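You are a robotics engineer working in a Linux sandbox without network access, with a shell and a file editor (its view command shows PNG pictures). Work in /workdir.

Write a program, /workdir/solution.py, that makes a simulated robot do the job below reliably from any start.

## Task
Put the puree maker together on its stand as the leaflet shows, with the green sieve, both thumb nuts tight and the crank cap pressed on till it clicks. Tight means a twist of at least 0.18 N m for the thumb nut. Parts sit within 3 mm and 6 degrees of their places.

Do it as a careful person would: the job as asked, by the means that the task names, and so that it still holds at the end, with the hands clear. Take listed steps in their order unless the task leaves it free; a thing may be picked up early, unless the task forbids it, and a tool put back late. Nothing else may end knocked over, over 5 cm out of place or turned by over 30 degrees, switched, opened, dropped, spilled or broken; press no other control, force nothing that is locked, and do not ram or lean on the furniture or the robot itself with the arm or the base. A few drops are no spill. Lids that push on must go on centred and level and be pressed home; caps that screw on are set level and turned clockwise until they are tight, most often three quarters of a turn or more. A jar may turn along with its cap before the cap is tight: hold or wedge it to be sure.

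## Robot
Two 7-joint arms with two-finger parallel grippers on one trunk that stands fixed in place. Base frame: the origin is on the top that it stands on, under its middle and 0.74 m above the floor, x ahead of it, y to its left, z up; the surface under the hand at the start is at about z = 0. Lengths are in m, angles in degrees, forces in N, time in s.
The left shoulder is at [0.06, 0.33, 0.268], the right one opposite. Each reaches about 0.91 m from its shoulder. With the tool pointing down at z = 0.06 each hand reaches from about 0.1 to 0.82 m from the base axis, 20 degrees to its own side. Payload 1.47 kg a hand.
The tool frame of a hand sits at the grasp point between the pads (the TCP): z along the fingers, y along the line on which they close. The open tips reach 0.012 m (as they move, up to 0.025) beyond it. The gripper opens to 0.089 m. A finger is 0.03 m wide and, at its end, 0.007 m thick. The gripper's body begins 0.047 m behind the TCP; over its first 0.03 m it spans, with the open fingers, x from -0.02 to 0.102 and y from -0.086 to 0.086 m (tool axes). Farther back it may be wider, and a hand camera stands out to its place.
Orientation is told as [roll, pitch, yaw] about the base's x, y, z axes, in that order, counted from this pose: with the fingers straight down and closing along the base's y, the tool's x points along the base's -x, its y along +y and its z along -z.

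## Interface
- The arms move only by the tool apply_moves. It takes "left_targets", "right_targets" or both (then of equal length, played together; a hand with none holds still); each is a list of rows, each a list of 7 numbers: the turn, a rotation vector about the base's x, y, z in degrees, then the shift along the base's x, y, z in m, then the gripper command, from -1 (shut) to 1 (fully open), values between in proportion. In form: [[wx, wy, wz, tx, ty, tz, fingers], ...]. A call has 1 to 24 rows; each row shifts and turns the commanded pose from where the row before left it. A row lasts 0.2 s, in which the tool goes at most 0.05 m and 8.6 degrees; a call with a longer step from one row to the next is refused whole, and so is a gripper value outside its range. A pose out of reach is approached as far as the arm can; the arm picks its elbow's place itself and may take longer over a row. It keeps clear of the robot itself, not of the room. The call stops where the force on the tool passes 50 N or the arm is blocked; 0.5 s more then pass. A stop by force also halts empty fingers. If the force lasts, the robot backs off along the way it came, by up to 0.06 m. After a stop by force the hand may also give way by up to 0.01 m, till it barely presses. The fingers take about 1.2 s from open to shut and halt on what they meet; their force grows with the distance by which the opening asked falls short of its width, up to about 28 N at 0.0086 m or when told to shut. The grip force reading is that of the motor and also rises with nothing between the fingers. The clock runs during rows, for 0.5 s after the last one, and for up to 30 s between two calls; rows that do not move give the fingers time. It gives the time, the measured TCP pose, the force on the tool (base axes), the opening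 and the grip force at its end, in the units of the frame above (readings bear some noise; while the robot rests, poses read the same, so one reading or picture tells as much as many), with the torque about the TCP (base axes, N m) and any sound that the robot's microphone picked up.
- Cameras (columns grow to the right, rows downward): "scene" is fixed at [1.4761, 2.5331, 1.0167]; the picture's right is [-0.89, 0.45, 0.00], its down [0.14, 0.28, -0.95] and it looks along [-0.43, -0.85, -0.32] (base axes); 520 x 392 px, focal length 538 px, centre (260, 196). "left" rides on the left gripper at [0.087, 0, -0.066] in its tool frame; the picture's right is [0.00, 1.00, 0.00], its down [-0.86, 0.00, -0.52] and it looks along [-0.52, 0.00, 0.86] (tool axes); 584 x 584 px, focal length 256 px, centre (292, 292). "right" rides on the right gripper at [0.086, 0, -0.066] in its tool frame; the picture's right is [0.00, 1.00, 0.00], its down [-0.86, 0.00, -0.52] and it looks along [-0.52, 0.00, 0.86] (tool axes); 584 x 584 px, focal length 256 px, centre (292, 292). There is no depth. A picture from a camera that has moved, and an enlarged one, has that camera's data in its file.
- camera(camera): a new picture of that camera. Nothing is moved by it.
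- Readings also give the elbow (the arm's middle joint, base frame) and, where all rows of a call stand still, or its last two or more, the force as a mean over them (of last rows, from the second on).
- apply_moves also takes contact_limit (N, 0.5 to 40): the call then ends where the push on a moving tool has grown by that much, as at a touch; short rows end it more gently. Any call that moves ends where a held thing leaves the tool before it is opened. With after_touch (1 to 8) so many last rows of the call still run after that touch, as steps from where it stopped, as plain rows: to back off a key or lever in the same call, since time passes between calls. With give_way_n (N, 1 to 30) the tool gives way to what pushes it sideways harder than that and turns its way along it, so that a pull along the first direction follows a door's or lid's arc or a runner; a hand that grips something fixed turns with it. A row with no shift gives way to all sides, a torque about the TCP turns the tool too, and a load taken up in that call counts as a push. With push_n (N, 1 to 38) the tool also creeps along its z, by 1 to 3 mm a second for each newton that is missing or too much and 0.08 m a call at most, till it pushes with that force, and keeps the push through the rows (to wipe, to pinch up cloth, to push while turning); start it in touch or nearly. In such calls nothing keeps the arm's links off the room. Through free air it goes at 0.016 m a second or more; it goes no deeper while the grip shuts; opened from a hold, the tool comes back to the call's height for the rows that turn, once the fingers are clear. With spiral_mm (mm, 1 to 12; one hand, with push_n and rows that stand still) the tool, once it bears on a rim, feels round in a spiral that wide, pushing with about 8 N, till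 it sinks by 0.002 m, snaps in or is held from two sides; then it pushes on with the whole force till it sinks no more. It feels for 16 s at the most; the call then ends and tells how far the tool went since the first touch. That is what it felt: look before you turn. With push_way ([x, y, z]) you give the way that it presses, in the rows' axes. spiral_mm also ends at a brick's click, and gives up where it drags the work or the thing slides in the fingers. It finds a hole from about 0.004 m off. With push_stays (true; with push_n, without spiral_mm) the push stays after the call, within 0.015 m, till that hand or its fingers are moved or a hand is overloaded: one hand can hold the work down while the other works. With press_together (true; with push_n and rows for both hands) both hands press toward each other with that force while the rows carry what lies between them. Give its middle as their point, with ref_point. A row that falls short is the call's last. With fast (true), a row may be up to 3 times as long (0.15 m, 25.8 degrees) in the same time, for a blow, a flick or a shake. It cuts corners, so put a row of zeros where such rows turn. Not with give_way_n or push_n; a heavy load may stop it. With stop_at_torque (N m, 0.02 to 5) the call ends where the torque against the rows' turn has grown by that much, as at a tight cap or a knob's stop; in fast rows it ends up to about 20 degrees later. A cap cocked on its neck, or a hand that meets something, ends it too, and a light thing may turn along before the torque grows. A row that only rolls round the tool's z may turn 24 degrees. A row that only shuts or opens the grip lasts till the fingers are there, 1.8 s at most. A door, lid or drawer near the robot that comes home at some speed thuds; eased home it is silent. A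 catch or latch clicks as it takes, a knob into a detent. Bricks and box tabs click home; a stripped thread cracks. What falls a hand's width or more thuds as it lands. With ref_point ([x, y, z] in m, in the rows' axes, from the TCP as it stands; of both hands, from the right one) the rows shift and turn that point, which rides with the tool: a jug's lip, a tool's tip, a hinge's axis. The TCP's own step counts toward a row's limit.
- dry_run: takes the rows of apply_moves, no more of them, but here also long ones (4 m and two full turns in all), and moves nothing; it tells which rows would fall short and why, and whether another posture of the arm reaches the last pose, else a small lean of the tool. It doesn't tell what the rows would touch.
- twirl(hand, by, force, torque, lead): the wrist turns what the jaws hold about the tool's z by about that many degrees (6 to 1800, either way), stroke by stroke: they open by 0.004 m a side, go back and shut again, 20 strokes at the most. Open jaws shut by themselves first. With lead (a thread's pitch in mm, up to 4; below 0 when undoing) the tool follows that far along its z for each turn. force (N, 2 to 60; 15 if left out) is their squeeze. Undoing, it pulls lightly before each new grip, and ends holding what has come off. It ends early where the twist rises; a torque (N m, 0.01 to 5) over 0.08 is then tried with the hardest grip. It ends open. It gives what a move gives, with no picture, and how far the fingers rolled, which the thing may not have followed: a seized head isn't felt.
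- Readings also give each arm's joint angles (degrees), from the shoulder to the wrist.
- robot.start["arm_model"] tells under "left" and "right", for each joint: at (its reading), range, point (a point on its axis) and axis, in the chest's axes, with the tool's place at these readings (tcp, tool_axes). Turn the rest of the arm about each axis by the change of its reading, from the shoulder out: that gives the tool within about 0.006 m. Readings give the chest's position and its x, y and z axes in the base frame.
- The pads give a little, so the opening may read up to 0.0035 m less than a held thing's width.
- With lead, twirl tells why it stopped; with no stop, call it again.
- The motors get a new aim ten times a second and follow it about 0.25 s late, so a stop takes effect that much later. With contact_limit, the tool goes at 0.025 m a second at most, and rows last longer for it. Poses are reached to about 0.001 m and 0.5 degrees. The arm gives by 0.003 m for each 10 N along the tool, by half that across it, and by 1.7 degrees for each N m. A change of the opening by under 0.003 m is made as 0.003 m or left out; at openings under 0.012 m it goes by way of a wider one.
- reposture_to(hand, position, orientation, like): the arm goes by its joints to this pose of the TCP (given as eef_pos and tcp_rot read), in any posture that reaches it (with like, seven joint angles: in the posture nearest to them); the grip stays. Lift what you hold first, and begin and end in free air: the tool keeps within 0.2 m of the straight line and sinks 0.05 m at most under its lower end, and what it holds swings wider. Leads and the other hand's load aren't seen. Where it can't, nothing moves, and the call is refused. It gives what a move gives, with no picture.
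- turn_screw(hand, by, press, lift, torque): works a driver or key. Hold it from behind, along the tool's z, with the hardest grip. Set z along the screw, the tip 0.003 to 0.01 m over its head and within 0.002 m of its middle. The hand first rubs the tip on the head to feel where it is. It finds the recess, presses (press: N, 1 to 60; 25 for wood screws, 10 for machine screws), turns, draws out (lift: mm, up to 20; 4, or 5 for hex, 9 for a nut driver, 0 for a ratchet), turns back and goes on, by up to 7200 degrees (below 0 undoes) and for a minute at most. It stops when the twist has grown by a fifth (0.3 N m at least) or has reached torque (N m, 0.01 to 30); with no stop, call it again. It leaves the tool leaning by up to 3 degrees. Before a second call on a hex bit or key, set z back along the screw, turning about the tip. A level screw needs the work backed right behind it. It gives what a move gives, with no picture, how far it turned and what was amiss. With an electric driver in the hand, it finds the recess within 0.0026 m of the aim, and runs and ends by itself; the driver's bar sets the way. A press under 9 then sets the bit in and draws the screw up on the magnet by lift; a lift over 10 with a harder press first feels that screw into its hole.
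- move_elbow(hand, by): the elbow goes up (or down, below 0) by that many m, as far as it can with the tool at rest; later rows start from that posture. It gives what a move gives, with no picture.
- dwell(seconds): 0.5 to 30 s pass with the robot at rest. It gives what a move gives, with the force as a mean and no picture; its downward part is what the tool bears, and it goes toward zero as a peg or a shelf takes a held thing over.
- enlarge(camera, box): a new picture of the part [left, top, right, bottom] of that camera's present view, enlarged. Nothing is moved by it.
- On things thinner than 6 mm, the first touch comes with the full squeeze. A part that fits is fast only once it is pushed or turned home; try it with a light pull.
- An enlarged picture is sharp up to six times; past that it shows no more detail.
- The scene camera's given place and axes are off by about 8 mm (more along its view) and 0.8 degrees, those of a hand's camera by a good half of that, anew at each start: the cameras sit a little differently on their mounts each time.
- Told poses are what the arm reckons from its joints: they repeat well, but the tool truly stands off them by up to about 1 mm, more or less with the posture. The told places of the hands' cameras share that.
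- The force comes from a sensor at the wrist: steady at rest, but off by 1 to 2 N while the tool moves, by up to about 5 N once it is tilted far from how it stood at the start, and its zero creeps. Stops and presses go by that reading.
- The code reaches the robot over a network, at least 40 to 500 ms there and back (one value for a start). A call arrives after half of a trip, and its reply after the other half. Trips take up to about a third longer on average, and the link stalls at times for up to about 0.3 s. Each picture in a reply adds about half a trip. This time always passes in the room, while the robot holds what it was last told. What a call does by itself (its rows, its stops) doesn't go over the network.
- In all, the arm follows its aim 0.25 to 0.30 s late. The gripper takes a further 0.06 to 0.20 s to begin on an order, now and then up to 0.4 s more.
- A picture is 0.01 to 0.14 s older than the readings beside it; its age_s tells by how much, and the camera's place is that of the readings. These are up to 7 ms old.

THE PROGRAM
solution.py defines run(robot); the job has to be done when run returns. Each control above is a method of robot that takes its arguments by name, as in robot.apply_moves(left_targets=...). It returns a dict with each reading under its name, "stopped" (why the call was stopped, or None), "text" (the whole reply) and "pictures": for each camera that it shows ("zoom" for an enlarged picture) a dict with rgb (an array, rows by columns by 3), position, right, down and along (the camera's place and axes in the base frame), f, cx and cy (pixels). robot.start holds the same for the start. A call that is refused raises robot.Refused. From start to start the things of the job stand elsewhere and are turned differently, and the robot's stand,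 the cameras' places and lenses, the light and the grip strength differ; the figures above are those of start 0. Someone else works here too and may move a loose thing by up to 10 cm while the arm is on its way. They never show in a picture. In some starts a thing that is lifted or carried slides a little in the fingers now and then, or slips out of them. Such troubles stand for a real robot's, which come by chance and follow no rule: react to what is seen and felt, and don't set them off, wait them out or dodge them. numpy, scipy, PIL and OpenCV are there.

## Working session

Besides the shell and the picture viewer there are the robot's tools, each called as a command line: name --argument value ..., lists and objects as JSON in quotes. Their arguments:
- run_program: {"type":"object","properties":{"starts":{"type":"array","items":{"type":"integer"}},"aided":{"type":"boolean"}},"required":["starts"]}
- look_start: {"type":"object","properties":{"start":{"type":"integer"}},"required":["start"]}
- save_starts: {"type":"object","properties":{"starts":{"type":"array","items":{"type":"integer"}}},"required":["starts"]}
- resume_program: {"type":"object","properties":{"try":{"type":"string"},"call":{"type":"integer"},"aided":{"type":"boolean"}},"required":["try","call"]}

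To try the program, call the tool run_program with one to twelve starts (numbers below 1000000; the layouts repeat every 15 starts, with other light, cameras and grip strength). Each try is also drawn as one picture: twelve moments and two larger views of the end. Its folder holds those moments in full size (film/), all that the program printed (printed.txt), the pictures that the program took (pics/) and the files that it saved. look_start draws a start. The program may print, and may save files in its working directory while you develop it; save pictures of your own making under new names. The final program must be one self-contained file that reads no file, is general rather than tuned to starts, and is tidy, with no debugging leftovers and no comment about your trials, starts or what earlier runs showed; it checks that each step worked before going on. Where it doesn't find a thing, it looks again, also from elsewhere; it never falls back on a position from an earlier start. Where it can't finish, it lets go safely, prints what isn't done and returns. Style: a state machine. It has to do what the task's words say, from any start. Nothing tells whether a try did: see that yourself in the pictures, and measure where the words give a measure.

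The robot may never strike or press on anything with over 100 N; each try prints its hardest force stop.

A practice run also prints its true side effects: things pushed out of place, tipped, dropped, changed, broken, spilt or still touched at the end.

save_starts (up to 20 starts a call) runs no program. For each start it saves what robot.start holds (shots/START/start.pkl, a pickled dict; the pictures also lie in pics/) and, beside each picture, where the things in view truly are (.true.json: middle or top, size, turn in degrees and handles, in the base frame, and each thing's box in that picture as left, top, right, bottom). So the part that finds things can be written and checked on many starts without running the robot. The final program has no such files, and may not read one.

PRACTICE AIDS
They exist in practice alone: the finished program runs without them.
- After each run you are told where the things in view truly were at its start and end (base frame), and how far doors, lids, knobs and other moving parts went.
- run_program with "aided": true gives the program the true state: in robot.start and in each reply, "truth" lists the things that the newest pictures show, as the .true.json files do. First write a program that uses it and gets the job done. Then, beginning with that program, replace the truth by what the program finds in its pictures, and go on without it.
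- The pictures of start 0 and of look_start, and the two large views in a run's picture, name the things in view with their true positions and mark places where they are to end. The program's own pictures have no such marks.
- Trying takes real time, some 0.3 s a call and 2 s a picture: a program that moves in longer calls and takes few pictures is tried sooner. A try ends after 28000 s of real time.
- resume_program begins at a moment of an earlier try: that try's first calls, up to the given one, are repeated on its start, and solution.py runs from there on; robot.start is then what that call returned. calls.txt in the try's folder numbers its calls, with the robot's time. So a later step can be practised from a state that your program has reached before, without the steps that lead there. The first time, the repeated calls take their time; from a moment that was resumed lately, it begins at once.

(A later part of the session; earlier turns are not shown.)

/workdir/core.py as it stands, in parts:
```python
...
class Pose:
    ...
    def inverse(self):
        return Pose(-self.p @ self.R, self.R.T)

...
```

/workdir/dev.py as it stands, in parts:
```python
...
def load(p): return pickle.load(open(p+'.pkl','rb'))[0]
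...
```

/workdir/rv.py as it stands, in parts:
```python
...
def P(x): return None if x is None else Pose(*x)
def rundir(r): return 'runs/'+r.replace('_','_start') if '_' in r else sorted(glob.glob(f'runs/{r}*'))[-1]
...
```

```bash
cd /workdir && cat src/g_plan.py; cat t_drop2.py; cat t_dev.py
```

```text
# ---------------------------------------------------------------- planning

ALOFT, HOVER, LIFT, BACK_OFF = 0.36, 0.09, 0.03, 0.06
ROUND = tuple(range(0, 360, 15))
LIKENESS = (1, 1, 1, 1, 1, 1, 0.3)  # How much each joint counts when postures are compared.
BULK = np.array([[(0.03, -0.016, 0), (0.103, 0.016, -0.053)],
                 [(-0.056, -0.045, 0), (0.0, 0.045, -0.078)],
                 [(-0.05, -0.055, 0), (0.05, 0.055, -0.15)]])


@dataclass
class Grasp:
    """The tool's pose in a part's frame, the width that the fingers read there, and a cost.

    A rough grasp is taken without measuring, and only serves to lay the part down again.
    """
    tool: Pose
    width: float
    cost: float
    rough: bool = False

    @property
    def opening(self):
        return self.width + 0.018


def rim_grasps(radius, z, slope, ways, leans=(0,)):
    """Grasps on a sloping wall, with the fingertips at that radius and height."""
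    wall = Pose((radius, 0, z), turn(1, rad(slope)))
    return [Grasp(Pose(R=turn(2, rad(way))) @ wall @ Pose(R=turn(0, rad(lean)))
                  @ tool_at(tip_depth(0.005) * UP, rad(side)), 0.005, abs(lean) / 10)
            for way in ways for side in (90, -90) for lean in leans]


def pinch_grasps(width, z, yaws, offsets=(0,), leans=(0,)):
    """Grasps from above with the fingertips at height z, leaning about the closing line."""
    return [Grasp(Pose((x, 0, z + 0.015 * abs(np.sin(rad(lean)))), turn(2, rad(yaw)) @ turn(1, rad(lean)))
                  @ tool_at(tip_depth(width) * UP, 0), width, abs(lean) / 10)
            for yaw in yaws for x in offsets for lean in leans]


def fallen_grasps(rest, waist):
    """Grasps that close along the line about which a part has tipped over, the pads just clear of the table.

    They lean so that they still reach down when the part is turned back.
    """
    x, z, width = waist
    grip = rest.pose((x, 0, z))
    return [Grasp(rest.pose.inverse() @ Pose(grip, turn(1, lean)) @ tool_at((
        min(0, (grip[2] - 0.0015 - 0.005 * np.cos(lean)) / np.sin(lean) - 0.015), 0,
        tip_depth(width) - 0.005), yaw), width, 0, rough=True) for lean, yaw in rad([(30, 180), (60, 0)])]


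def any_grasps(thing, floor):
    """Grasps from all sides on any narrow bit of a part, however it lies."""
    skin, tip = thing.skin, tip_depth(0.02) * UP
    middle = Pose((skin.min(0) + skin.max(0)) * (0.5, 0.5, 0))
    for z in (0.002, PLATE_TOP + 0.002, 0.036):
        for grasp in pinch_grasps(0.02, z, ROUND, np.arange(-0.042, 0.043, 0.007), range(-60, 31, 15)):
            tool = middle @ grasp.tool
            x, y, depth = (tool.inverse()(skin) - tip).T
            between, beside = y[(abs(x) < 0.011) & (depth < -0.005)], y[(abs(x) < 0.02) & (depth < 0.003)]
            if len(between) > 0.15 * len(skin) and np.ptp(beside) < min(np.ptp(between) + 0.004, 0.034):
                tool, width = tool @ Pose((0, (beside.min() + beside.max()) / 2, 0)), np.ptp(beside)
                if floor(tool(tip)) < z and clearance(tool, width + 0.018, skin) > 0.004:
                    yield Grasp(thing.pose.inverse() @ tool, width, grasp.cost, rough=True)


@dataclass
class Step:
    """How one part is taken and where it belongs.

    x, z and yaws (degrees) give its place on the stand.  It can first touch at the height `entry`
    above that place, and slides down by itself to the height `rest`.
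    The spare grasps only serve to take it out of a tight spot; a step without yaws does only that.
    If it has fallen over it is taken by its waist: x, z and width.
    """
    name: str
    x: float
    z: float
    yaws: tuple
    entry: float
    rest: float
    grasps: list
    spare: list
    waist: tuple = None

    def places(self, stand):
        return [stand @ Pose.level(self.x, 0, self.z, yaw) for yaw in rad(self.yaws)]


LEANS = (-24, -13, 13, 24)
ANY_LEAN = (0, *LEANS)
FLATS = np.arange(16) * 22.5
BETWEEN_EARS, BESIDE_EARS = (75, 90, 105, 255, 270, 285), (45, 60, 120, 135, 225, 240, 300, 315)
STEPS = [
    Step("bowl", 0, 0.012, ROUND, 0.008, 0,
         rim_grasps(0.0458, 0.034, 9, ROUND), rim_grasps(0.0458, 0.034, 9, ROUND, (-18, 18))),
    Step("hopper", 0, 0.0675, (0, 180), 0.032, 0,
         rim_grasps(0.053, 0.0345, 29, BETWEEN_EARS), rim_grasps(0.053, 0.0345, 29, BESIDE_EARS)),
    Step("green sieve", 0, 0.0705, ROUND, 0.014, 0, pinch_grasps(0.013, 0.005, ROUND, leans=ANY_LEAN), []),
    Step("paddle", 0, 0.0735, (0, 120, 240), 0.016, 0,
         pinch_grasps(0.011, 0.036, ROUND, leans=ANY_LEAN), [], (0, 0.058, 0.011)),
    Step("bridge bar", 0, 0.1175, (0, 180), 0.045, 0,
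         pinch_grasps(0.016, 0.0015, (0, 180), (-0.031, 0.031)),
         pinch_grasps(0.016, 0.0015, (0, 180), (-0.031, 0.031), LEANS)
         + pinch_grasps(0.016, 0.0015, (0, 180), (-0.055, 0.055), ANY_LEAN)),
    *(Step(which + " thumb nut", x, 0.1255, ROUND, 0.018, 0.0075,
           pinch_grasps(0.0275, 0.004, FLATS), pinch_grasps(0.0275, 0.004, FLATS, leans=LEANS), (0, 0.009, 0.0275))
      for which, x in zip(("first", "second"), ENDS)),
    Step("crank", 0, 0.1375, (-60,), 0.025, 0,
         pinch_grasps(0.0245, 0.002, (0, 180)),
         pinch_grasps(0.0245, 0.002, (0, 180), leans=LEANS) + pinch_grasps(0.02, 0.018, ROUND, (0.052,), ANY_LEAN),
         (0.052, 0.031, 0.02)),
    Step("crank cap", 0, 0.1495, ROUND, 0.013, 0.005,
         pinch_grasps(0.023, 0.004, ROUND), pinch_grasps(0.023, 0.004, ROUND, leans=LEANS), (0, 0.009, 0.023))]


def clearance(tool, width, points):
    """The least distance from the hand, and all that lies behind it, to points it could touch."""
    boxes = np.concatenate([gripper_boxes(width), BULK])
    boxes[:, 0, 2] = -0.3
    lowest = tool(boxes[0, 1] * (CUBE * (2, 2, 0) - (1, 1, -1)))[:, 2].min()
    points = points[(points[:, 2] > lowest - 0.001) & (norm(points[:, :2] - tool.p[:2]) < 0.25)]
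    local = tool.inverse()(points).T
    x, y, z = (np.maximum(0, np.maximum(low[:, None] - along, along - high[:, None]))
               for along, low, high in zip(local, boxes[:, 0].T, boxes[:, 1].T))
    return np.sqrt((x * x + y * y + z * z).min(initial=0.01))


def crowding(tool, width, points):
    """A cost for little room round the hand, infinite where it would not fit."""
    room = clearance(tool, width, points)
    return np.inf if room < 0.003 else 16 * max(0, 1 - room / 0.018) ** 3


def hidden(thing, eye, points):
    """The share of a thing that others, given by points on them, hide from an eye."""
    targets = thing.cloud[::len(thing.cloud) // 10, None]
    points = points[(points[:, 2] > 0.03) & (norm(points[:, :2] - thing.middle[:2]) < 0.15)]
    offsets, rays = points - targets, unit(eye - targets)
    along = (offsets * rays).sum(2, keepdims=True).clip(0.01)
    return np.mean((norm(offsets - along * rays) < 0.006).any(1))


def posture_for(hand, pose, like=None):
    """The best joint angles for a pose and their cost; near the given ones, if any."""
    arm = hand.arm
    q = arm.postures(pose)
    q = q[abs(q[:, 4]) < rad(100)]
    if not len(q):
        return None, np.inf
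    elbow, wrist = arm.forward(q)[:2]
    cost = arm.strain(q) + 30 * np.maximum(0, 0.33 - elbow[:, 2])
    limbs = np.r_[np.linspace(elbow, wrist, 6), np.linspace(wrist, pose((0, 0, -0.25)), 3)][..., :2]
    for column, radius in (((0, 0), 0.08), (arm.shoulder[:2] * (1, -1), 0.13)):
        cost += 10 * np.maximum(0, 1 - (norm(limbs - column).min(0) - radius) / 0.05) ** 2
    wrist_line = pose(np.linspace(-0.06, -0.3, 9)[:, None] * UP)
    cost += 10 * ramp(norm(wrist_line - arm.shoulder * (1, -1, 1)).min(), 0.195, 0.17) ** 2
    if like is not None:
        cost += (np.maximum(0, abs(q - like) - rad([15, 60, 15, 70, 30, 60, 20])) ** 2).sum(1) * 4
    return q[cost.argmin()], cost.min()


def aloft(hand, pose):
    """A pose high above the given one, drawn in or out to where the arm is at ease."""
    out = (pose.p - hand.arm.shoulder) * (1, 1, 0)
    return pose.shifted(unit(out) * min(0, 0.6 - norm(out))).at_height(ALOFT)


def backed(tool, distance):
    return tool.shifted(-distance * tool.R[:, 2])


@dataclass
class Plan:
    """A hand, its grasp, the part's goal (aside, or on the stand), and the postures on the way."""
    cost: float
    hand: Hand
    grasp: Grasp
    goal: Pose
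    aside: bool
    pick: np.ndarray
    place: np.ndarray
    stage: np.ndarray = None


class Planner:
    """Finds the best way to bring a part to its place, or else a step nearer to it."""

    def __init__(self, step, scene, hands):
        self.step, self.scene, self.hands, self.thing = step, scene, hands, scene[step.name]
        self.points, self.known = scene.obstacles(but=self.thing), {}
        self.tree = cKDTree(self.points)

    def best(self):
        """The best plan, or None; the more roundabout kinds are only tried where there is no easy one."""
        step, skin = self.step, self.thing.skin
        half_on_plate = np.mean(skin[:, 2] < self.scene.floor(skin) - 0.003) > 0.07
        if half_on_plate and (plan := self.first_of(self.shiftings())):
            return plan
        if self.thing.rest.tip:
            direct, roundabout = list(self.rightings()), self.shiftings()
        else:
            direct = [plan for hand in self.hands for plan in self.plans(
                hand, step.grasps, [(place, 0) for place in step.places(hand.stand)], False)]
            roundabout = self.settings_aside()
        return self.first_of(plan for plan in direct if plan.cost < 7) or self.first_of(chain(direct, roundabout))

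    def first_of(self, plans):
        """The cheapest of the plans whose grasp can be reached from high above."""
        for plan in sorted(plans, key=lambda plan: plan.cost):
            hover = backed(self.thing.pose @ plan.grasp.tool, HOVER)
            stage = aloft(plan.hand, hover)
            plan.stage, cost = posture_for(plan.hand, stage, plan.pick)
            if cost < 20 and all(clearance(hover.toward(stage, share), plan.grasp.opening, self.points) > 0.003
                                 for share in np.linspace(0, 1, 8)):
                return plan
        return None

    def rate(self, hand, part, grasp, rise):
        """The posture for a grasp on the part in some pose, and its cost."""
        tool = part @ grasp.tool
        key = (hand.side, *np.round(tool.p, 3), *np.round(tool.R, 2).ravel())
            room = crowding(tool, grasp.opening, self.points)
            q, cost = posture_for(hand, tool) if room < np.inf else (None, np.inf)
            if q is not None:
                cost += room + posture_for(hand, backed(tool, HOVER).shifted(rise * UP), q)[1] / 2
                cost += sum(5 * ramp(deg(abs(q - other) * LIKENESS).max(), 40, 10) for other in hand.shunned)
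                if grasp.rough:
                    forearm = hand.arm.limbs(q)[13:-3]
                    gap = (self.tree.query(forearm[:, :3])[0] - forearm[:, 3]).min()
                    cost += 10 * ramp(gap, 0.07, 0.045) if gap > 0.045 else np.inf
            self.known[key] = q, cost

    def picks(self, hand, grasps):
        for grasp in grasps:
            q, cost = self.rate(hand, self.thing.pose, grasp, 0.08)
            if cost < np.inf:
                eye = backed(self.thing.pose @ grasp.tool, HOVER)(hand.lens.p)
                yield cost + grasp.cost + 12 * hidden(self.thing, eye, self.points), q, grasp

    def plans(self, hand, grasps, goals, aside=True):
        """Plans with the best of the grasps, for goals given with the cost of what is left to do from there."""
        for pick_cost, pick, grasp in sorted(self.picks(hand, grasps), key=lambda item: item[0])[:8 if aside else 40]:
            for goal, cost in goals:
                place, place_cost = self.rate(hand, goal, grasp, 0)
                if cost + place_cost < np.inf:
                    cost += pick_cost + place_cost + 0.15 * abs(place - pick).sum()
                    yield Plan(cost, hand, grasp, goal, aside, pick, place)

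    def settings_aside(self):
        """Plans that stand the part in the open."""
        spots = [(spot, 5) for spot in self.scene.free_spots(self.thing, 6)]
        for hand in self.hands:
            yield from self.plans(hand, self.step.grasps + self.step.spare, spots)

    def open_ground(self, back):
        """Free places for the part, turned back by so many degrees, and the cost of righting it from there."""
        rest = self.thing.rest
        after = self.thing.shape.rest(rest.tip - back, rest.roll)
        then = list(product(self.hands, fallen_grasps(after, self.step.waist))) if after.tip > 70 else ()
        goals = [spot @ after.pose for spot in self.scene.free_spots(self.thing, 12)]
        return [(goal, min((6 + self.rate(hand, goal, grasp, 0.08)[1] for hand, grasp in then), default=0)
                 + 6 * (after.tip == 180)) for goal in goals]

    def rightings(self):
        """Plans that turn a fallen part back by a right angle."""
        rest, goals = self.thing.rest, self.open_ground(90)
        rolls = [Pose(R=turn(2, roll)) for roll in rad(FLATS if rest.tip == 180 else [0])]
        for hand, grasp, roll in product(self.hands, fallen_grasps(rest, self.step.waist), rolls):
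            drops = [(goal.shifted(0.015 * UP) @ roll.inverse(), cost) for goal, cost in goals]
            yield from self.plans(hand, [replace(grasp, tool=roll @ grasp.tool)], drops)

    def shiftings(self):
        """Plans that take the part anyhow and lay it in the open as it lies."""
        grasps, goals = list(any_grasps(self.thing, self.scene.floor)), self.open_ground(0)
        for hand in self.hands:
            yield from self.plans(hand, grasps, goals)


def early_steps(scene, hands):
    """Steps that set aside the parts which, even if a little nearer to the stand, would get hard to take."""
    def cost(step, scene):
        plan = Planner(step, scene, hands).best()
        return plan.cost if plan else 100

    later, steps = copy(scene), []
    later.things = [copy(thing) for thing in scene.things]
    for step in STEPS:
        aside, thing = replace(step, yaws=()), later[step.name]
        if thing.pose:
            thing.pose = thing.pose.shifted(0.008 * unit(scene.stand.pose.p - thing.pose.p))
            if (delayed := cost(step, later)) > 9 and cost(aside, scene) < delayed - 1.5:
                steps.append(aside)
        thing.pose = step.places(scene.stand.pose)[0]
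    return steps


def carry_paths(plan, start, end, held, shape, points):
    """Ways for the tool from above start to above end that keep hand and part clear, low ones first."""
    shares, levels = np.linspace(0, 1, 49), np.arange(LIFT, 0.33, 0.02)
    _, _, swept, frames = plan.hand.arm.forward(plan.pick + shares[:, None] * (plan.place - plan.pick))
    swing = np.unwrap([Pose(R=frame @ frames[0].T).yaw for frame in frames])[-1]
    swing += wrap(Pose(R=end.R @ start.R.T).yaw - swing)
    line = start.p + shares[:, None] * (end.p - start.p)
    bow = swept - swept[0] - shares[:, None] * (swept[-1] - swept[0])
    under = start.p[2] - (start @ held).p[2]
    trees = [cKDTree(points[points[:, 2] > level - 0.02, :2]) for level in levels]

    def least_height(tool):
        margin = min(0.02, *(0.008 + 0.3 * norm((tool.p - other.p)[:2]) for other in (start, end)))
        part = (tool @ held)(shape.cloud)[:, :2]
        return next((z for z, tree in zip(levels + under, trees) if tree.query(part)[0].min() > margin
                     and clearance(tool.at_height(z), plan.grasp.width, points) > margin), ALOFT)

    ways = []
    for way, turns in product((line + bow, line), (shares, ramp(shares, 0.4, 1), ramp(shares, 0, 0.6))):
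        tools = [Pose(p, turn(2, swing * share) @ start.R) for p, share in zip(way, turns)]
        need = np.array([least_height(tool) for tool in tools])
        need[[0, -1]] = np.maximum(need[[0, -1]], (start.p[2], end.p[2]))
        need = np.array([need[max(i - 4, 0):i + 5].max() for i in range(0, len(tools), 4)])
        ways.append((np.minimum(np.maximum.accumulate(need), np.maximum.accumulate(need[::-1])[::-1]), tools[::4]))
    ways.sort(key=lambda way: round(way[0].mean() + way[0].max(), 2))
    for floor, (heights, tools) in product((0, 0.14, 0.24), ways):
        yield [tool.at_height(max(z, floor)) for tool, z in zip(tools, heights)]


def viewpoints(thing, scene, hands):
    """Hands and postures for a slanting look at a thing from up to three sides."""
    points, choices = scene.obstacles(but=thing), []
    for hand, way, spin in product(hands, rad(ROUND[::2]), rad([0, -40, 40])):
        tool = tool_at((*thing.middle[:2] - 0.14 * np.array([np.cos(way), np.sin(way)]), ALOFT), way + spin)
        q, cost = posture_for(hand, tool)
        if cost < 10:
            choices.append((cost + abs(spin) + 30 * hidden(thing, tool(hand.lens.p), points), way, hand, q))
    choices.sort(key=lambda choice: choice[0])
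    chosen = []
    for apart, (cost, way, hand, q) in product(rad([80, 50]), choices):
        if len(chosen) < 3 and cost < choices[0][0] + 12 and all(abs(wrap(way - other[0])) > apart for other in chosen):
            chosen.append((way, hand, q))
    return sorted(((hand, q) for _, hand, q in chosen), key=lambda choice: choice[0].side)
_rng=np.random.default_rng(int(_os.getpid())+7); _done=set(); _pend=[None]; _watch=[0]
_names=[s.name for s in STEPS]
_which=set(_rng.choice(_names[:5],2,replace=False))|set(_rng.choice(_names[5:],3,replace=False))
NM={'green sieve':'fine sieve','first thumb nut':'thumb nut','second thumb nut':'thumb nut','bowl':'puree bowl','hopper':'puree hopper','paddle':'puree paddle','crank':'puree crank'}
_carry=Job.carry
def _carry2(j):
    if j.step.name in _which and j.step.name not in _done and not j.plan.aside:
        _done.add(j.step.name); u=_rng.uniform()
        _pend[0]=(0.03,_rng.uniform(.35,1)) if u<.65 else (0.03,1) if u<.82 else (0.02,1)
    return _carry(j)
Job.carry=_carry2
_move=Hand.move
def _move2(h,*path,step=0.04,**k):
    if not(_pend[0] and step==_pend[0][0]): return _move(h,*path,step=step,**k)
    f=_pend[0][1]; _pend[0]=None; j=_JOB[0]; rows=h.rows(path,step); n=int(f*len(rows))
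    h.grip=float(2*(h.width+.02)/FULL_OPENING-1)
    tail=[r[:6]+[h.grip] for r in (rows[n:]+[[0]*7]*3)[:3]]
    h.play(rows[:n]+tail); h.stay(3); _watch[0]=6
    note('DROPPED',j.step.name,'low' if step==.02 else f,'at',h.stand.inverse()((h.pose@j.held).p)); return False
Hand.move=_move2
_lk=Hand.look
def _lk2(h,*a,**k):
    v=_lk(h,*a,**k); j=_JOB[0]
    if _watch[0]:
        T=[t for t in j.robot.truth or [] if t['name']==NM.get(j.step.name,j.step.name)]; _watch[0]-=1
        if T: _watch[0]=0; note('  TRUTH',[(h.stand.inverse()(t['centre']),t['tilt']) for t in T])
    return v
Hand.look=_lk2
_ex=Job.examine
def _ex2(j):
    _watch[0]=3; return _ex(j)
Job.examine=_ex2
import pickle as _pk, os as _os
_LOG=open('log.txt','w'); _N=[0]; _JOB=[None]; _T=[0]
def _fmt(a):
    if isinstance(a,np.ndarray): return '['+' '.join(_fmt(x) for x in a.ravel().tolist())+']'
    if isinstance(a,(float,np.floating)): return f'{a:.4f}' if 0<abs(a)<0.1 and abs(a*1e4-round(a*1e4))<1e-6 else f'{a:.1f}' if abs(a)>1 else f'{a:.2f}'
    if isinstance(a,(list,tuple)): return '('+', '.join(_fmt(x) for x in a)+')'
    return str(a)
def note(*a):
    a=['touched' if isinstance(x,str) and 'as much as was asked' in x else x for x in a]
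    print(f'{_T[0]:.0f}s c{_C[0]} v{_N[0]}',*[_fmt(x) for x in a],file=_LOG,flush=True)
_C=[0]
class _Proxy:
    def __init__(s,r): s._r=r; s.start=r.start; s.Refused=r.Refused; s.truth=None
    def __getattr__(s,n):
        f=getattr(s._r,n)
        def g(**k):
            _C[0]+=1
            try: r=f(**k)
            except s.Refused as e: note('REFUSED',n,str(e)[:200]); raise
            if 't' in r: _T[0]=r['t']
            if 'truth' in r: s.truth=r['truth']
            if r.get('pictures'): s.pic=next(iter(r['pictures'].values()))
            extra={k:v for k,v in r.items() if not k.startswith(('left_','right_','chest','stopped')) and 'joints allow' not in k and 'stops so far' not in k and 'hardest press' not in k and 'times; it' not in k and k not in('t','text','stopped','pictures','truth','taken')}
            if n not in('dry_run',) and (extra or (r.get('stopped') and 'as much as was asked' not in r['stopped'])): note('   *',n,(r.get('stopped') or '')[:140],str(extra)[:260])
            if n=='dry_run' and 'short' in r['text']: note('   * dry',r['text'][:160])
            return r
        return g
_look=Hand.look
def _look2(self,points=None,margin=0.008):
    v=_look(self,points,margin); _N[0]+=1; j=_JOB[0]
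    _os.makedirs('v',exist_ok=True); pic=dict(self.robot.pic); cv2.imwrite(f'v/{_N[0]:03d}.png',pic.pop('rgb')[...,::-1])
    P=lambda p:None if p is None else (p.p,p.R)
    import sys; fn=[sys._getframe(i).f_code.co_name for i in(1,2)]
    _pk.dump(dict(pic=pic,side=self.side,tool=P(self.pose),width=self.width,limbs=v.limbs,mount=P(self.mount),gain=self.gain,stand=P(self.stand),truth=self.robot.truth,fn=fn,
        step=j.todo[0].name if j.todo else None,held=P(j.held),things={t.name:(P(t.pose),0) for t in j.scene.things},leaflet=P(j.scene.leaflet),goal=P(j.plan.goal) if j.plan else None),open(f'v/{_N[0]:03d}.pkl','wb'))
    return v
Hand.look=_look2
def run(robot):
    _JOB[0]=Job(_Proxy(robot))
    _JOB[0].run(); note('end')
```

```bash
cd /workdir && cat lg.sh rv.py; ./lg.sh 026_135 . 200 | grep -v "dry\|reposture" | head -120
```

```text
#!/bin/bash
# lg.sh run [from-pattern]
f=runs/${1/_/_start}/log.txt
sed -n "/${2:-cal right}/,\$p" $f | sed 's/stopped in row [0-9]* (\w* hand)://; s/; the commanded pose is now the measured one//; s/(1 is at the shoulder)//; s/it sank and bears again, or is held from two sides/sank/; s/ tool went since the first touch//' | awk '/\* dry/{n++; if(n>2) next} !/\* dry/{n=0} {print}' | cut -c1-${3:-210}
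from off import *
import sys
SH={t.name:t.shape for t in Scene([(0,0)]).things}
def P(x): return None if x is None else Pose(*x)
def rundir(r): return 'runs/'+r.replace('_','_start') if '_' in r else sorted(glob.glob(f'runs/{r}*'))[-1]
def getv(run,n):
    d=pickle.load(open(f'{rundir(run)}/v/{n:03d}.pkl','rb')); h=FH(d['side']); h.mount=P(d['mount']); h.gain=d['gain']; h.pose=P(d['tool']); h.width=d['width']; h.stand=P(d['stand'])
    pic=dict(d['pic']); pic['rgb']=cv2.imread(f'{rundir(run)}/v/{n:03d}.png')[...,::-1].copy(); v=View(pic,h,d['limbs']); v.rgb=pic['rgb']; v.d=d; return v
def label(im,t): im=np.ascontiguousarray(im); cv2.putText(im,t,(4,18),0,.6,(255,0,255),2); return im
def sheet_(ims,cols=4,size=470,out='tmp/a.png'):
    ims=[cv2.resize(i,(size,size),interpolation=cv2.INTER_AREA) for i in ims]; save(out,vcat([hcat(ims[i:i+cols]) for i in range(0,len(ims),cols)]))
if __name__=='__main__':
    ims=[]
    for n in map(int,sys.argv[2:]):
        v=getv(sys.argv[1],abs(n)); im=v.rgb; d=v.d
        if n>0 and d['step']:
            pose=v.tool@P(d['held']) if d['held'] is not None and d['fn'][0] in('measure_held',) and v.width<.03 else P(d['things'][d['step']][0])
            if d['fn'][1]=='release': pose=P(d['goal'])
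            if pose: im=draw(v,SH[d['step']],pose)
        ims.append(label(im,f"{abs(n)} {d['fn'][0][:7]} {d['fn'][1]}"))
    sheet_(ims,min(4,len(ims)),470 if len(ims)>3 else 584)
def scene_of(run,n):
    d=getv(run,n).d; sc=Scene([a.shoulder[:2] for a in ARMS.values()]); sc.leaflet=P(d['leaflet'])
    for t in sc.things: t.pose=P(d['things'][t.name][0])
    hands=[FH(k) for k in ARMS]
    for h in hands: h.arm=ARMS[h.side]; h.stand=sc.stand.pose
    return sc,hands,next(s for s in STEPS if s.name==d['step'])
32s c19 v6 leaflet 5.1
47s c28 v10 cal right [7.0 -1.8 2.3 -6.5 6.3 0.19] [306.6 194.1 0.00] -135.0 0.90
72s c43 v14 cal left [-1.9 0.54 -3.9 3.4 1.7 2.4] [308.0 194.5 0.00] -135.6 0.90
72s c43 v14 missing () early (paddle, second thumb nut)
112s c53 v15 PADDLE right cost 6.5 aside 13 [63 42 11 85 5 60 -120] [40 42 6 84 8 61 -125] ()
112s c54 v15   shun pick
120s c57 v16 PADDLE right cost 6.5 aside 13 [65 41 9 86 7 59 60] [40 42 6 84 8 61 55] ()
123s c61 v17   hover [-0.31 0.25] -0.01 0.58
129s c64 v18   down [-0.46 -0.21] -0.94 0.54
131s c67 v19   held 0.0116 0.68 [0.46 -0.04 -0.14] [-0.03 0.12 -0.22] 8
136s c69 v19   carried True 0.0500 [8 -2 -10 -2 7 5 -3]
136s c70 v20   held 0.0116 0.61 [0.14 -0.10 -0.06] [-0.16 0.02 -0.29] 8
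140s c72 v20   touch [0.27 0.23 -0.29] [0.00 -0.20 1.1]
151s c80 v22 SECOND THUMB NUT right cost 9.5 aside 0 [78 23 -1 123 1 34 -110] [64 9 -1 145 0 26 -95] ()
155s c84 v23   hover [-0.81 -0.45] 14.1 0.78
160s c87 v24   down [-0.50 0.08] 0.58 0.71
163s c90 v25   held 0.0268 0.91 [0.45 -0.16 0.48] [-0.05 -0.07 -0.72] 4
168s c92 v25   carried True 0.0500 [5 -5 -5 0 1 6 0]
168s c93 v26   held 0.0268 0.94 [-0.13 -0.00 0.10] [-0.04 -0.10 -0.21] 4
170s c95 v26   touch [0.09 -0.14 -0.16] [0.30 -0.10 0.50]
188s c106 v28 BOWL left cost 0.20  0 [-5 -7 11 155 7 40 -75] [-45 -5 10 150 7 43 -70] ()
192s c110 v29   hover [1.2 1.2] 0.00 0.64
197s c113 v30   down [0.02 0.07] -0.0000 0.92
200s c116 v31   held 0.0060 0.88 [-0.73 0.94 -1.0] [1.3 -0.19 0.06] 2
205s c118 v31   carried True 0.0500 [34 -7 -35 -1 -9 7 7]
205s c119 v32   held 0.0060 0.91 [0.04 0.03 -0.22] [-0.01 -0.05 -0.14] 2
210s c121 v32   touch [0.44 -0.35 0.05] [0.10 0.60 0.20]
210s c122 v33   held 0.0060 0.83 [0.14 -0.12 -0.10] [0.13 0.08 0.16] 2
212s c125 v34   check [0.86 0.64 0.17] [0.11 -0.24 -0.0000] 0.88
220s c130 v35 HOPPER left cost 0.40  0 [-30 35 14 99 9 72 120] [-53 8 19 125 3 76 100] ()
223s c134 v36   hover [0.85 0.89] -0.19 0.78
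227s c135 v36   blocked [-0.36 0.54 -26.2] [0.20 -0.09 -0.20] [1.1 1.00 1.1]
238s c142 v37 HOPPER left cost 0.41  0 [-28 35 13 99 9 72 -60] [-53 8 19 125 3 76 -80] (MOVED hopper)
248s c147 v38 HOPPER left cost 3.0  0 [79 48 -68 130 34 28 145] [-42 6 2 128 10 74 -75] ()
251s c151 v39   hover [-1.4 0.08] -0.35 0.83
256s c154 v40   down [-0.56 0.48] -0.80 0.69
259s c157 v41   held 0.0044 0.96 [-0.89 -0.69 -0.43] [1.0 -0.48 -1.1] 4
265s c159 v41    * apply_moves  {'heard': 'thud'}
266s c160 v41 DROPPED hopper 0.70 at [-0.10 0.02 0.17]
266s c160 v41   carried False 0.03 [151 7 -153 2 20 6 31]
266s c160 v41   LOST [0.38 0.18 0.23] 0.0240
269s c164 v42   TRUTH (([-0.08 0.12 0.0250], 0))
269s c164 v42   search [0.45 0.17 -0.00]
275s c167 v43   TRUTH (([-0.08 0.12 0.0250], 0))
284s c171 v45   EXAMINE 3 0.82 0 0 [0.45 0.17 0.00] 43.5
289s c174 v46 HOPPER left cost 0.38  0 [-44 35 12 99 7 73 -65] [-42 6 2 128 10 74 -75] ()
293s c178 v47   hover [1.4 0.57] -0.43 0.69
298s c181 v48   down [-0.13 -0.12] -0.76 0.66
301s c184 v49   held 0.0040 0.68 [-1.2 -0.13 -0.14] [0.61 -0.80 -0.50] 94
308s c186 v49   carried True 0.0500 [-8 -8 8 -8 0 16 2]
308s c187 v50   held 0.0040 0.69 [-0.48 0.23 0.59] [-0.06 0.02 2.3] 94
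317s c189 v50   touch [-0.07 -0.57 -0.53] [1.4 0.90 0.30]
317s c190 v51   held 0.0040 0.81 [-0.28 -0.84 -0.34] [0.75 -0.22 0.37] 4
320s c193 v52   check [-0.18 -0.33 0.10] [0.11 0.25 -0.77] 0.82
326s c198 v53 GREEN SIEVE left cost 1.6  0 [19 11 8 142 -3 27 -135] [-32 -25 4 164 3 41 -135] ()
329s c202 v54   hover [-0.35 0.34] -0.0000 1.00
334s c205 v55   down [-0.01 0.35] -0.0000 0.98
337s c208 v56   held 0.0128 1.00 [0.12 0.55 -0.12] [0.06 0.05 -0.00] 2
342s c210 v56   carried True 0.0300 [17 -13 -16 -10 -11 23 9]
342s c211 v57   held 0.0128 1.00 [-0.01 -0.00 0.05] [-0.04 0.01 0.00] 2
346s c213 v57   touch [0.98 -0.34 0.43] [0.10 0.40 0.70]
349s c216 v58   check [2.3 -0.11 -1.1] [-0.17 1.7 -0.0000] 0.57
367s c225 v59 PADDLE right cost 0.21  0 [42 28 5 109 -3 44 0] [64 26 1 98 0 56 20] ()
371s c229 v60   hover [-0.31 0.20] 0.16 0.69
376s c232 v61   down [-0.04 0.39] -0.65 0.67
379s c235 v62   held 0.0120 0.73 [0.46 -0.38 -0.22] [0.35 0.06 -0.41] 2
384s c237 v62   carried True 0.03 [-15 -3 18 -7 -8 11 5]
384s c238 v63   held 0.0120 0.49 [-1.2 -0.21 0.64] [0.07 -0.68 0.11] 8
388s c240 v63   touch [0.19 1.4 0.18] [0.40 0.00 0.80]
390s c243 v64   check [0.59 0.68 3.6] [-0.44 -0.26 2.3] 0.39
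396s c248 v65 BRIDGE BAR right cost 0.61  0 [43 -6 7 164 2 21 95] [69 20 -3 105 1 55 20] ()
399s c252 v66   hover [-0.58 -0.10] -0.04 0.86
404s c255 v67   down [-0.04 -0.40] -0.04 0.80
407s c258 v68   held 0.0160 0.76 [0.34 -0.05 0.07] [-0.02 0.36 0.01] 2
415s c261 v68 DROPPED bridge bar 0.91 at [-0.00 0.00 0.19]
415s c261 v68   carried True 0.03 [-20 -3 23 -7 -7 11 5]
415s c261 v68   LOST [0.29 0.17 0.22] 0.0364
422s c265 v68   RETAKE [0.31 0.45 -0.13] 0.00
427s c270 v69   TRUTH (([0.01 0.05 0.11], 17))
427s c270 v69   search None
431s c272 v70   search None
436s c274 v71   search None
442s c276 v72   search None
448s c278 v73   search None
458s c282 v74   search None
463s c284 v75   search None
469s c286 v76   search None
474s c288 v77   search None
479s c291 v78   search None
485s c293 v79   search None
491s c295 v80   search None
496s c297 v81   search None
506s c301 v82   search None
511s c303 v83   search None
516s c305 v84   search None
521s c307 v85   search None
525s c308 v85 end
```

```bash
cd /workdir && ./lg.sh 026_136 . 200 | grep -v "dry\|reposture" | sed -n '/BRIDGE BAR/,$p' | head -70
```

```text
342s c220 v56 BRIDGE BAR right cost 0.42  0 [-10 11 -3 143 1 26 -115] [33 -34 4 162 3 52 -100] ()
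345s c224 v57   hover [-0.44 1.8] -0.03 0.92
350s c227 v58   down [0.22 0.18] 0.07 0.84
353s c230 v59   held 0.0160 0.86 [0.01 1.4 0.54] [-0.01 -0.28 -0.01] 2
359s c233 v59 DROPPED bridge bar 0.63 at [0.11 0.01 0.18]
359s c233 v59   carried False 0.0300 [-31 6 11 -16 5 9 -1]
359s c233 v59   LOST [0.37 -0.22 0.21] 0.0364
362s c237 v60   TRUTH (([0.15 0.03 0.0090], 175))
362s c237 v60   search [0.42 -0.28 -0.00]
368s c239 v61   TRUTH (([0.15 0.03 0.0090], 175))
374s c243 v63   EXAMINE 3 0.64 0 0 [0.42 -0.27 0.00] 109.5
380s c246 v64 BRIDGE BAR right cost 0.27  0 [2 6 2 150 0 24 -105] [25 -30 0 160 0 51 -110] ()
383s c250 v65   hover [-0.11 0.59] 0.25 0.55
388s c253 v66   down [-0.28 -0.18] 0.54 0.35
390s c256 v67   held 0.0160 0.57 [0.36 1.3 -0.08] [0.06 -0.57 -0.29] 32
396s c258 v67   carried True 0.15 [-7 -6 5 -9 4 15 -4]
396s c259 v68   held 0.0160 0.48 [-0.06 -0.57 -0.39] [0.01 -0.15 0.17] 32
401s c261 v68   touch [0.52 0.19 0.52] [1.3 1.00 -1.5]
404s c264 v69   check [0.26 -0.11 0.70] [0.02 -0.06 -0.00] 0.46
417s c272 v70 FIRST THUMB NUT left cost 0.25  0 [-45 32 -2 108 2 40 120] [-58 9 -11 119 2 52 125] ()
420s c276 v71   hover [-0.59 -0.30] -2.4 0.88
426s c279 v72   down [0.12 -0.38] 0.16 0.92
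428s c282 v73   held 0.0289 1.00 [-0.19 -0.26 -0.06] [-0.00 0.15 -0.21] 4
433s c284 v73   carried True 0.0500 [11 -3 -11 -4 1 8 0]
433s c285 v74   held 0.0289 1.00 [0.00 -0.00 -0.00] [-0.02 0.01 -0.01] 4
436s c287 v74 DROPPED first thumb nut low at [-0.08 -0.00 0.15]
436s c287 v74   touch [0.05 -0.23 20.7] [0.00 0.10 0.00]
436s c287 v74   LOST [0.24 -0.13 0.18] 0.0490
443s c291 v74   RETAKE [-0.28 0.15 -0.34] 0.0075
447s c296 v75   TRUTH (([0.35 0.12 0.0090], 0), ([-0.01 0.03 0.0850], 169))
447s c296 v75   search None
449s c298 v76   search None
454s c300 v77   search [0.01 0.07 0.0143]
460s c302 v78   TRUTH (([0.35 0.12 0.0090], 0), ([-0.01 0.03 0.0850], 169))
488s c315 v79   EXAMINE 2 0.22 90 0 [0.02 0.03 0.0143] 60.0
488s c316 v80   search None
492s c318 v81   search None
498s c320 v82   search None
503s c322 v83   search None
508s c324 v84   search None
511s c326 v85   search None
517s c328 v86   search [0.01 -0.07 0.0143]
552s c345 v87   TRUTH (([0.35 0.12 0.0090], 0), ([-0.01 0.03 0.0850], 169))
557s c347 v88   EXAMINE 2 0.15 90 0 [0.01 -0.03 0.0143] -70.0
557s c348 v89   search None
563s c350 v90   search None
568s c352 v91   search None
573s c354 v92   search None
578s c356 v93   search None
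583s c359 v94   search None
588s c361 v95   search None
592s c363 v96   search None
597s c365 v97   search None
602s c367 v98   search None
607s c369 v99   search None
612s c372 v100   search None
617s c374 v101   search [-0.07 0.14 0.0143]
637s c385 v102   TRUTH (([0.35 0.12 0.0090], 0), ([-0.01 0.03 0.0850], 169))
642s c387 v103   EXAMINE 2 0.00 0 0 [0.00 0.00 0.00] 0.00
642s c388 v104   search None
646s c390 v105   search None
651s c392 v106   search None
654s c394 v107   search None
659s c396 v108   search None
665s c399 v109   search None
671s c401 v110   search None
676s c403 v111   search None
682s c405 v112   search None
685s c407 v113   search None
690s c409 v114   search [0.31 0.51 0.0143]
```

```bash
cd /workdir && export OMP_NUM_THREADS=1; cat > o40.py <<'EOF'
from rv import *
run=sys.argv[1]; names=sys.argv[2].split(','); 
for n in range(int(sys.argv[3]),int(sys.argv[4])+1):
    d=pickle.load(open(f'{rundir(run)}/v/{n:03d}.pkl','rb')); st=P(d['stand'])
    print(n,d['fn'],[(t['name'],(st.inverse()(t['centre'])*1000).round(1).tolist(),t['tilt'],t.get('yaw')) for t in d['truth'] or [] if any(k in t['name'] for k in names)])
EOF
python3 o40.py 026_135 hopper,bowl,fine,stand 49 70; python3 rv.py 026_135 51 52 57 58 63 64 -69 -70
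```

```text
49 ['_lk2', 'measure_held'] [('puree bowl', [0.3, 0.4, 38.0], 0, 141.0), ('puree hopper', [-80.2, 118.3, 55.0], 1, 45.0), ('fine sieve', [-304.9, -155.7, 9.0], 0, -38.0)]
50 ['_lk2', 'measure_held'] [('puree bowl', [0.3, 0.4, 38.0], 0, 141.0), ('puree hopper', [0.4, -1.1, 195.0], 1, 43.0), ('fine sieve', [-304.9, -155.7, 9.0], 0, -38.0)]
51 ['_lk2', 'measure_held'] [('puree bowl', [0.3, 0.4, 38.0], 0, 141.0), ('puree hopper', [0.4, -1.1, 93.0], 1, 45.0), ('fine sieve', [-304.9, -155.7, 9.0], 0, -38.0)]
52 ['_lk2', 'release'] [('puree bowl', [0.3, 0.4, 38.0], 0, 141.0), ('puree hopper', [1.1, -0.3, 93.0], 0, 45.0), ('fine sieve', [-304.9, -155.7, 9.0], 0, -38.0)]
53 ['_lk2', 'approach'] [('puree bowl', [0.3, 0.4, 38.0], 0, 141.0), ('puree hopper', [1.1, -0.3, 93.0], 0, 45.0), ('fine sieve', [-304.9, -155.7, 9.0], 0, -38.0)]
54 ['_lk2', 'measure'] [('puree bowl', [0.3, 0.4, 38.0], 0, 141.0), ('puree hopper', [1.1, -0.3, 93.0], 0, 45.0), ('fine sieve', [-304.9, -155.7, 9.0], 0, -38.0)]
55 ['_lk2', 'measure'] [('puree bowl', [0.3, 0.4, 38.0], 0, 141.0), ('puree hopper', [1.1, -0.3, 93.0], 0, 45.0), ('fine sieve', [-304.9, -155.7, 9.0], 0, -38.0)]
56 ['_lk2', 'measure_held'] [('puree bowl', [0.3, 0.4, 38.0], 0, 141.0), ('puree hopper', [1.1, -0.3, 93.0], 0, 45.0), ('fine sieve', [-304.9, -155.7, 39.0], 0, -38.0)]
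57 ['_lk2', 'measure_held'] [('puree bowl', [0.3, 0.4, 38.0], 0, 141.0), ('puree hopper', [1.1, -0.3, 93.0], 0, 45.0), ('fine sieve', [1.8, -1.0, 179.0], 0, -98.0)]
58 ['_lk2', 'release'] [('puree bowl', [0.3, 0.4, 38.0], 0, 141.0), ('puree hopper', [0.3, 0.4, 93.0], 0, 45.0), ('fine sieve', [1.1, -0.3, 80.0], 0, -98.0)]
59 ['_lk2', 'approach'] [('puree bowl', [-0.9, 1.1, 38.0], 0, 141.0), ('puree hopper', [-0.9, 1.1, 93.0], 0, 45.0), ('fine sieve', [-0.2, 0.4, 80.0], 0, -98.0)]
60 ['_lk2', 'measure'] [('puree bowl', [-0.9, 1.1, 38.0], 0, 141.0), ('puree hopper', [-0.9, 1.1, 93.0], 0, 45.0), ('fine sieve', [-0.2, 0.4, 80.0], 0, -98.0)]
61 ['_lk2', 'measure'] [('puree bowl', [-0.9, 1.1, 38.0], 0, 141.0), ('puree hopper', [-0.9, 1.1, 93.0], 0, 45.0), ('fine sieve', [-0.2, 0.4, 80.0], 0, -98.0)]
62 ['_lk2', 'measure_held'] [('puree bowl', [-0.9, 1.1, 38.0], 0, 141.0), ('puree hopper', [-0.9, 1.1, 93.0], 0, 45.0), ('fine sieve', [-0.2, 0.4, 80.0], 0, -98.0)]
63 ['_lk2', 'measure_held'] [('puree bowl', [-0.9, 1.1, 38.0], 0, 141.0), ('puree hopper', [-0.9, 1.1, 93.0], 0, 45.0), ('fine sieve', [-0.2, 0.4, 80.0], 0, -98.0)]
64 ['_lk2', 'release'] [('puree bowl', [-0.9, 1.1, 38.0], 0, 141.0), ('puree hopper', [-0.2, 0.4, 93.0], 0, 45.0), ('fine sieve', [-0.2, 0.4, 80.0], 0, -98.0)]
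65 ['_lk2', 'approach'] [('puree bowl', [-0.9, 1.1, 38.0], 0, 141.0), ('puree hopper', [-0.2, 0.4, 93.0], 0, 45.0), ('fine sieve', [-0.2, 0.4, 80.0], 0, -98.0)]
66 ['_lk2', 'measure'] [('puree bowl', [-0.9, 1.1, 38.0], 0, 141.0), ('puree hopper', [-0.2, 0.4, 93.0], 0, 45.0), ('fine sieve', [-0.2, 0.4, 80.0], 0, -98.0)]
67 ['_lk2', 'measure'] [('puree bowl', [-0.9, 1.1, 38.0], 0, 141.0), ('puree hopper', [-0.2, 0.4, 93.0], 0, 45.0), ('fine sieve', [-0.2, 0.4, 80.0], 0, -98.0)]
68 ['_lk2', 'measure_held'] [('puree bowl', [-0.9, 1.1, 38.0], 0, 141.0), ('puree hopper', [-0.2, 0.4, 93.0], 0, 45.0), ('fine sieve', [-0.2, 0.4, 80.0], 0, -98.0)]
69 ['_lk2', 'search'] [('puree bowl', [-0.9, 1.1, 38.0], 0, 141.0), ('puree hopper', [-0.9, -6.0, 96.0], 17, 45.0), ('fine sieve', [-0.9, -8.8, 84.0], 17, -97.0)]
70 ['_lk2', 'lookouts'] [('puree bowl', [-0.9, 1.1, 38.0], 0, 141.0), ('puree hopper', [-0.9, -6.0, 96.0], 17, 45.0), ('fine sieve', [-0.9, -8.8, 84.0], 17, -97.0)]
```

View /workdir/tmp/a.png

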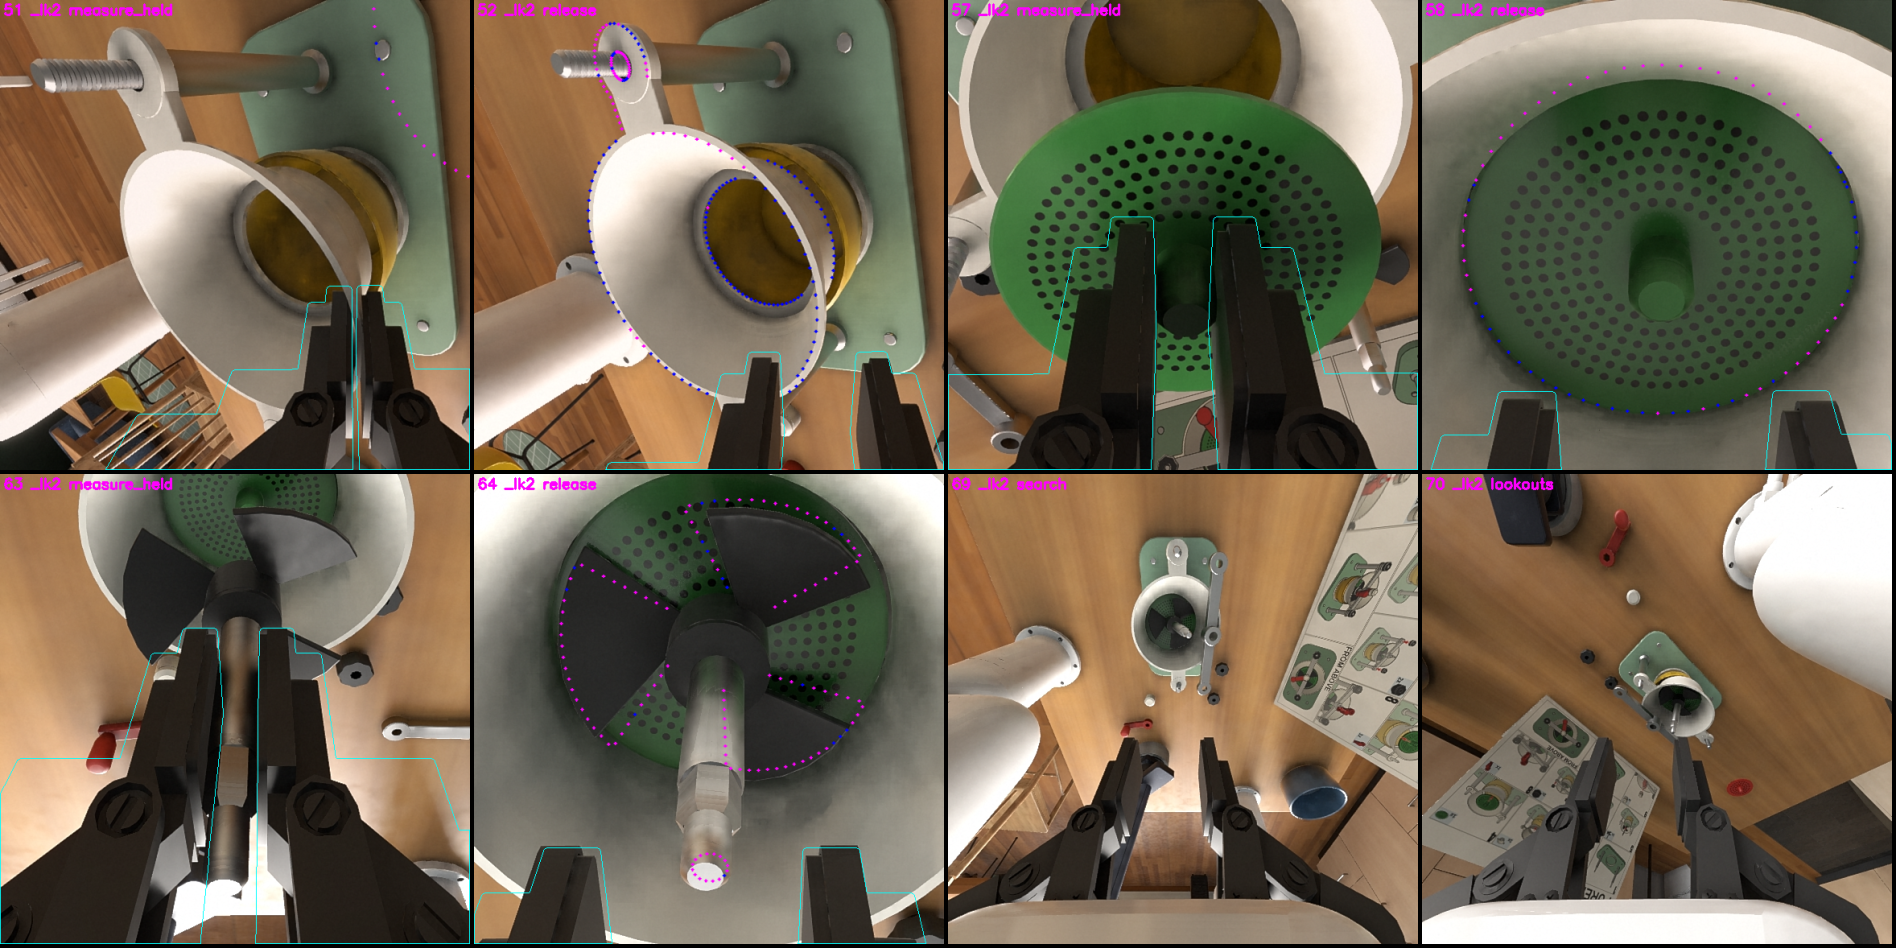

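```bash
cd /workdir && export OMP_NUM_THREADS=1; cat o32.py; python3 o32.py 2>&1 | tail -40; ls runs | wc -l
```

```text
from rv import *
import re
np.set_printoptions(precision=3)
NM={'bowl':'puree bowl','hopper':'puree hopper','green sieve':'fine sieve','paddle':'puree paddle','bridge bar':'bridge bar','crank':'puree crank','crank cap':'crank cap'}
runs=0
for f in sorted(glob.glob('runs/0*/log.txt')):
    run=f.split('/')[1].replace('_start','_'); sol=open(f.replace('log.txt','solution.py')).read()
    if int(run[:3])<11 or '_slip' in sol or 'DROP' in sol or 'TRACK' in sol or 'FORCED' in sol: continue
    runs+=1; L=open(f).read().split('\n')
    for i,l in enumerate(L):
        if ' LOST ' in l:
            n=int(l.split()[2][1:]); d=pickle.load(open(f'{rundir(run)}/v/{n:03d}.pkl','rb')); p=np.array([float(a) for a in re.findall(r'-?\d+\.?\d*',l.split('LOST')[1])][:3]); S=P(d['stand'])
            name=NM.get(d['step'],'thumb nut'); before=P(d['things'][d['step']][0]); land=None
            for k in range(n+1,n+6):
                try: T=[t for t in pickle.load(open(f'{rundir(run)}/v/{k:03d}.pkl','rb'))['truth'] or [] if t['name']==name]
                except FileNotFoundError: break
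                if T: land=min(T,key=lambda t:norm(np.array(t['centre'][:2])-p[:2])); break
            print(f"{run:8s}{d['step']:17s} from start {norm((p-before.p)[:2]):.2f} to goal {norm((p-P(d['goal']).p)[:2]):.2f} z {p[2]:.2f}", land and f"landed {S.inverse()(land['centre'])} moved {norm(np.array(land['centre'][:2])-p[:2]):.2f} tilt {land.get('tilt')}")
print(runs)
012_21  first thumb nut   from start 0.04 to goal 0.09 z 0.20 landed [-0.194  0.004  0.009] moved 0.02 tilt 0
012_26  hopper            from start 0.06 to goal 0.24 z 0.21 landed [-0.231  0.141  0.025] moved 0.09 tilt 0
012_29  first thumb nut   from start 0.07 to goal 0.08 z 0.21 landed [-0.167  0.018  0.009] moved 0.02 tilt 180
012_29  first thumb nut   from start 0.08 to goal 0.01 z 0.16 landed [-0.012  0.104  0.009] moved 0.12 tilt 0
013_1   bridge bar        from start 0.03 to goal 0.28 z 0.06 landed [ 0.298 -0.074  0.008] moved 0.03 tilt 0
017_0   first thumb nut   from start 0.20 to goal 0.01 z 0.17 landed [-0.084  0.196  0.009] moved 0.19 tilt 180
017_0   second thumb nut  from start 0.16 to goal 0.01 z 0.17 landed [0.085 0.    0.172] moved 0.01 tilt 0
017_0   crank cap         from start 0.19 to goal 0.01 z 0.19 landed [-0.001  0.029  0.083] moved 0.02 tilt 180
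017_12  first thumb nut   from start 0.28 to goal 0.00 z 0.17 landed [0.093 0.083 0.009] moved 0.20 tilt 180
017_12  second thumb nut  from start 0.14 to goal 0.00 z 0.17 landed [ 0.147 -0.025  0.009] moved 0.06 tilt 180
017_12  crank cap         from start 0.40 to goal 0.00 z 0.19 landed [-0.005  0.03   0.085] moved 0.03 tilt 88
017_9   first thumb nut   from start 0.28 to goal 0.01 z 0.17 landed [-0.099 -0.121  0.009] moved 0.12 tilt 180
017_9   second thumb nut  from start 0.10 to goal 0.01 z 0.17 landed [-0.086 -0.001  0.134] moved 0.16 tilt 0
017_9   crank cap         from start 0.21 to goal 0.00 z 0.19 landed [-0.006  0.025  0.087] moved 0.02 tilt 105
020_41  first thumb nut   from start 0.22 to goal 0.09 z 0.14 landed [ 0.154 -0.     0.009] moved 0.02 tilt 0
020_41  first thumb nut   from start 0.13 to goal 0.22 z 0.18 landed [0.107 0.094 0.013] moved 0.08 tilt 90
020_44  bridge bar        from start 0.13 to goal 0.17 z 0.12 landed [0.222 0.06  0.008] moved 0.06 tilt 0
020_44  crank cap         from start 0.15 to goal 0.00 z 0.06 landed [0.203 0.008 0.01 ] moved 0.03 tilt 0
020_48  crank             from start 0.15 to goal 0.19 z 0.10 landed [0.186 0.08  0.02 ] moved 0.02 tilt 0
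021_54  hopper            from start 0.20 to goal 0.06 z 0.13 landed [0.001 0.    0.137] moved 0.06 tilt 1
024_116 crank             from start 0.08 to goal 0.12 z 0.20 landed [ 0.073 -0.065  0.02 ] moved 0.06 tilt 92
024_118 green sieve       from start 0.31 to goal 0.01 z 0.20 landed [-0.     0.001  0.106] moved 0.01 tilt 0
024_119 hopper            from start 0.07 to goal 0.25 z 0.09 landed [-0.23   0.131  0.025] moved 0.07 tilt 0
024_119 crank             from start 0.11 to goal 0.12 z 0.20 landed [ 0.15  -0.064  0.012] moved 0.08 tilt 87
70
132
```

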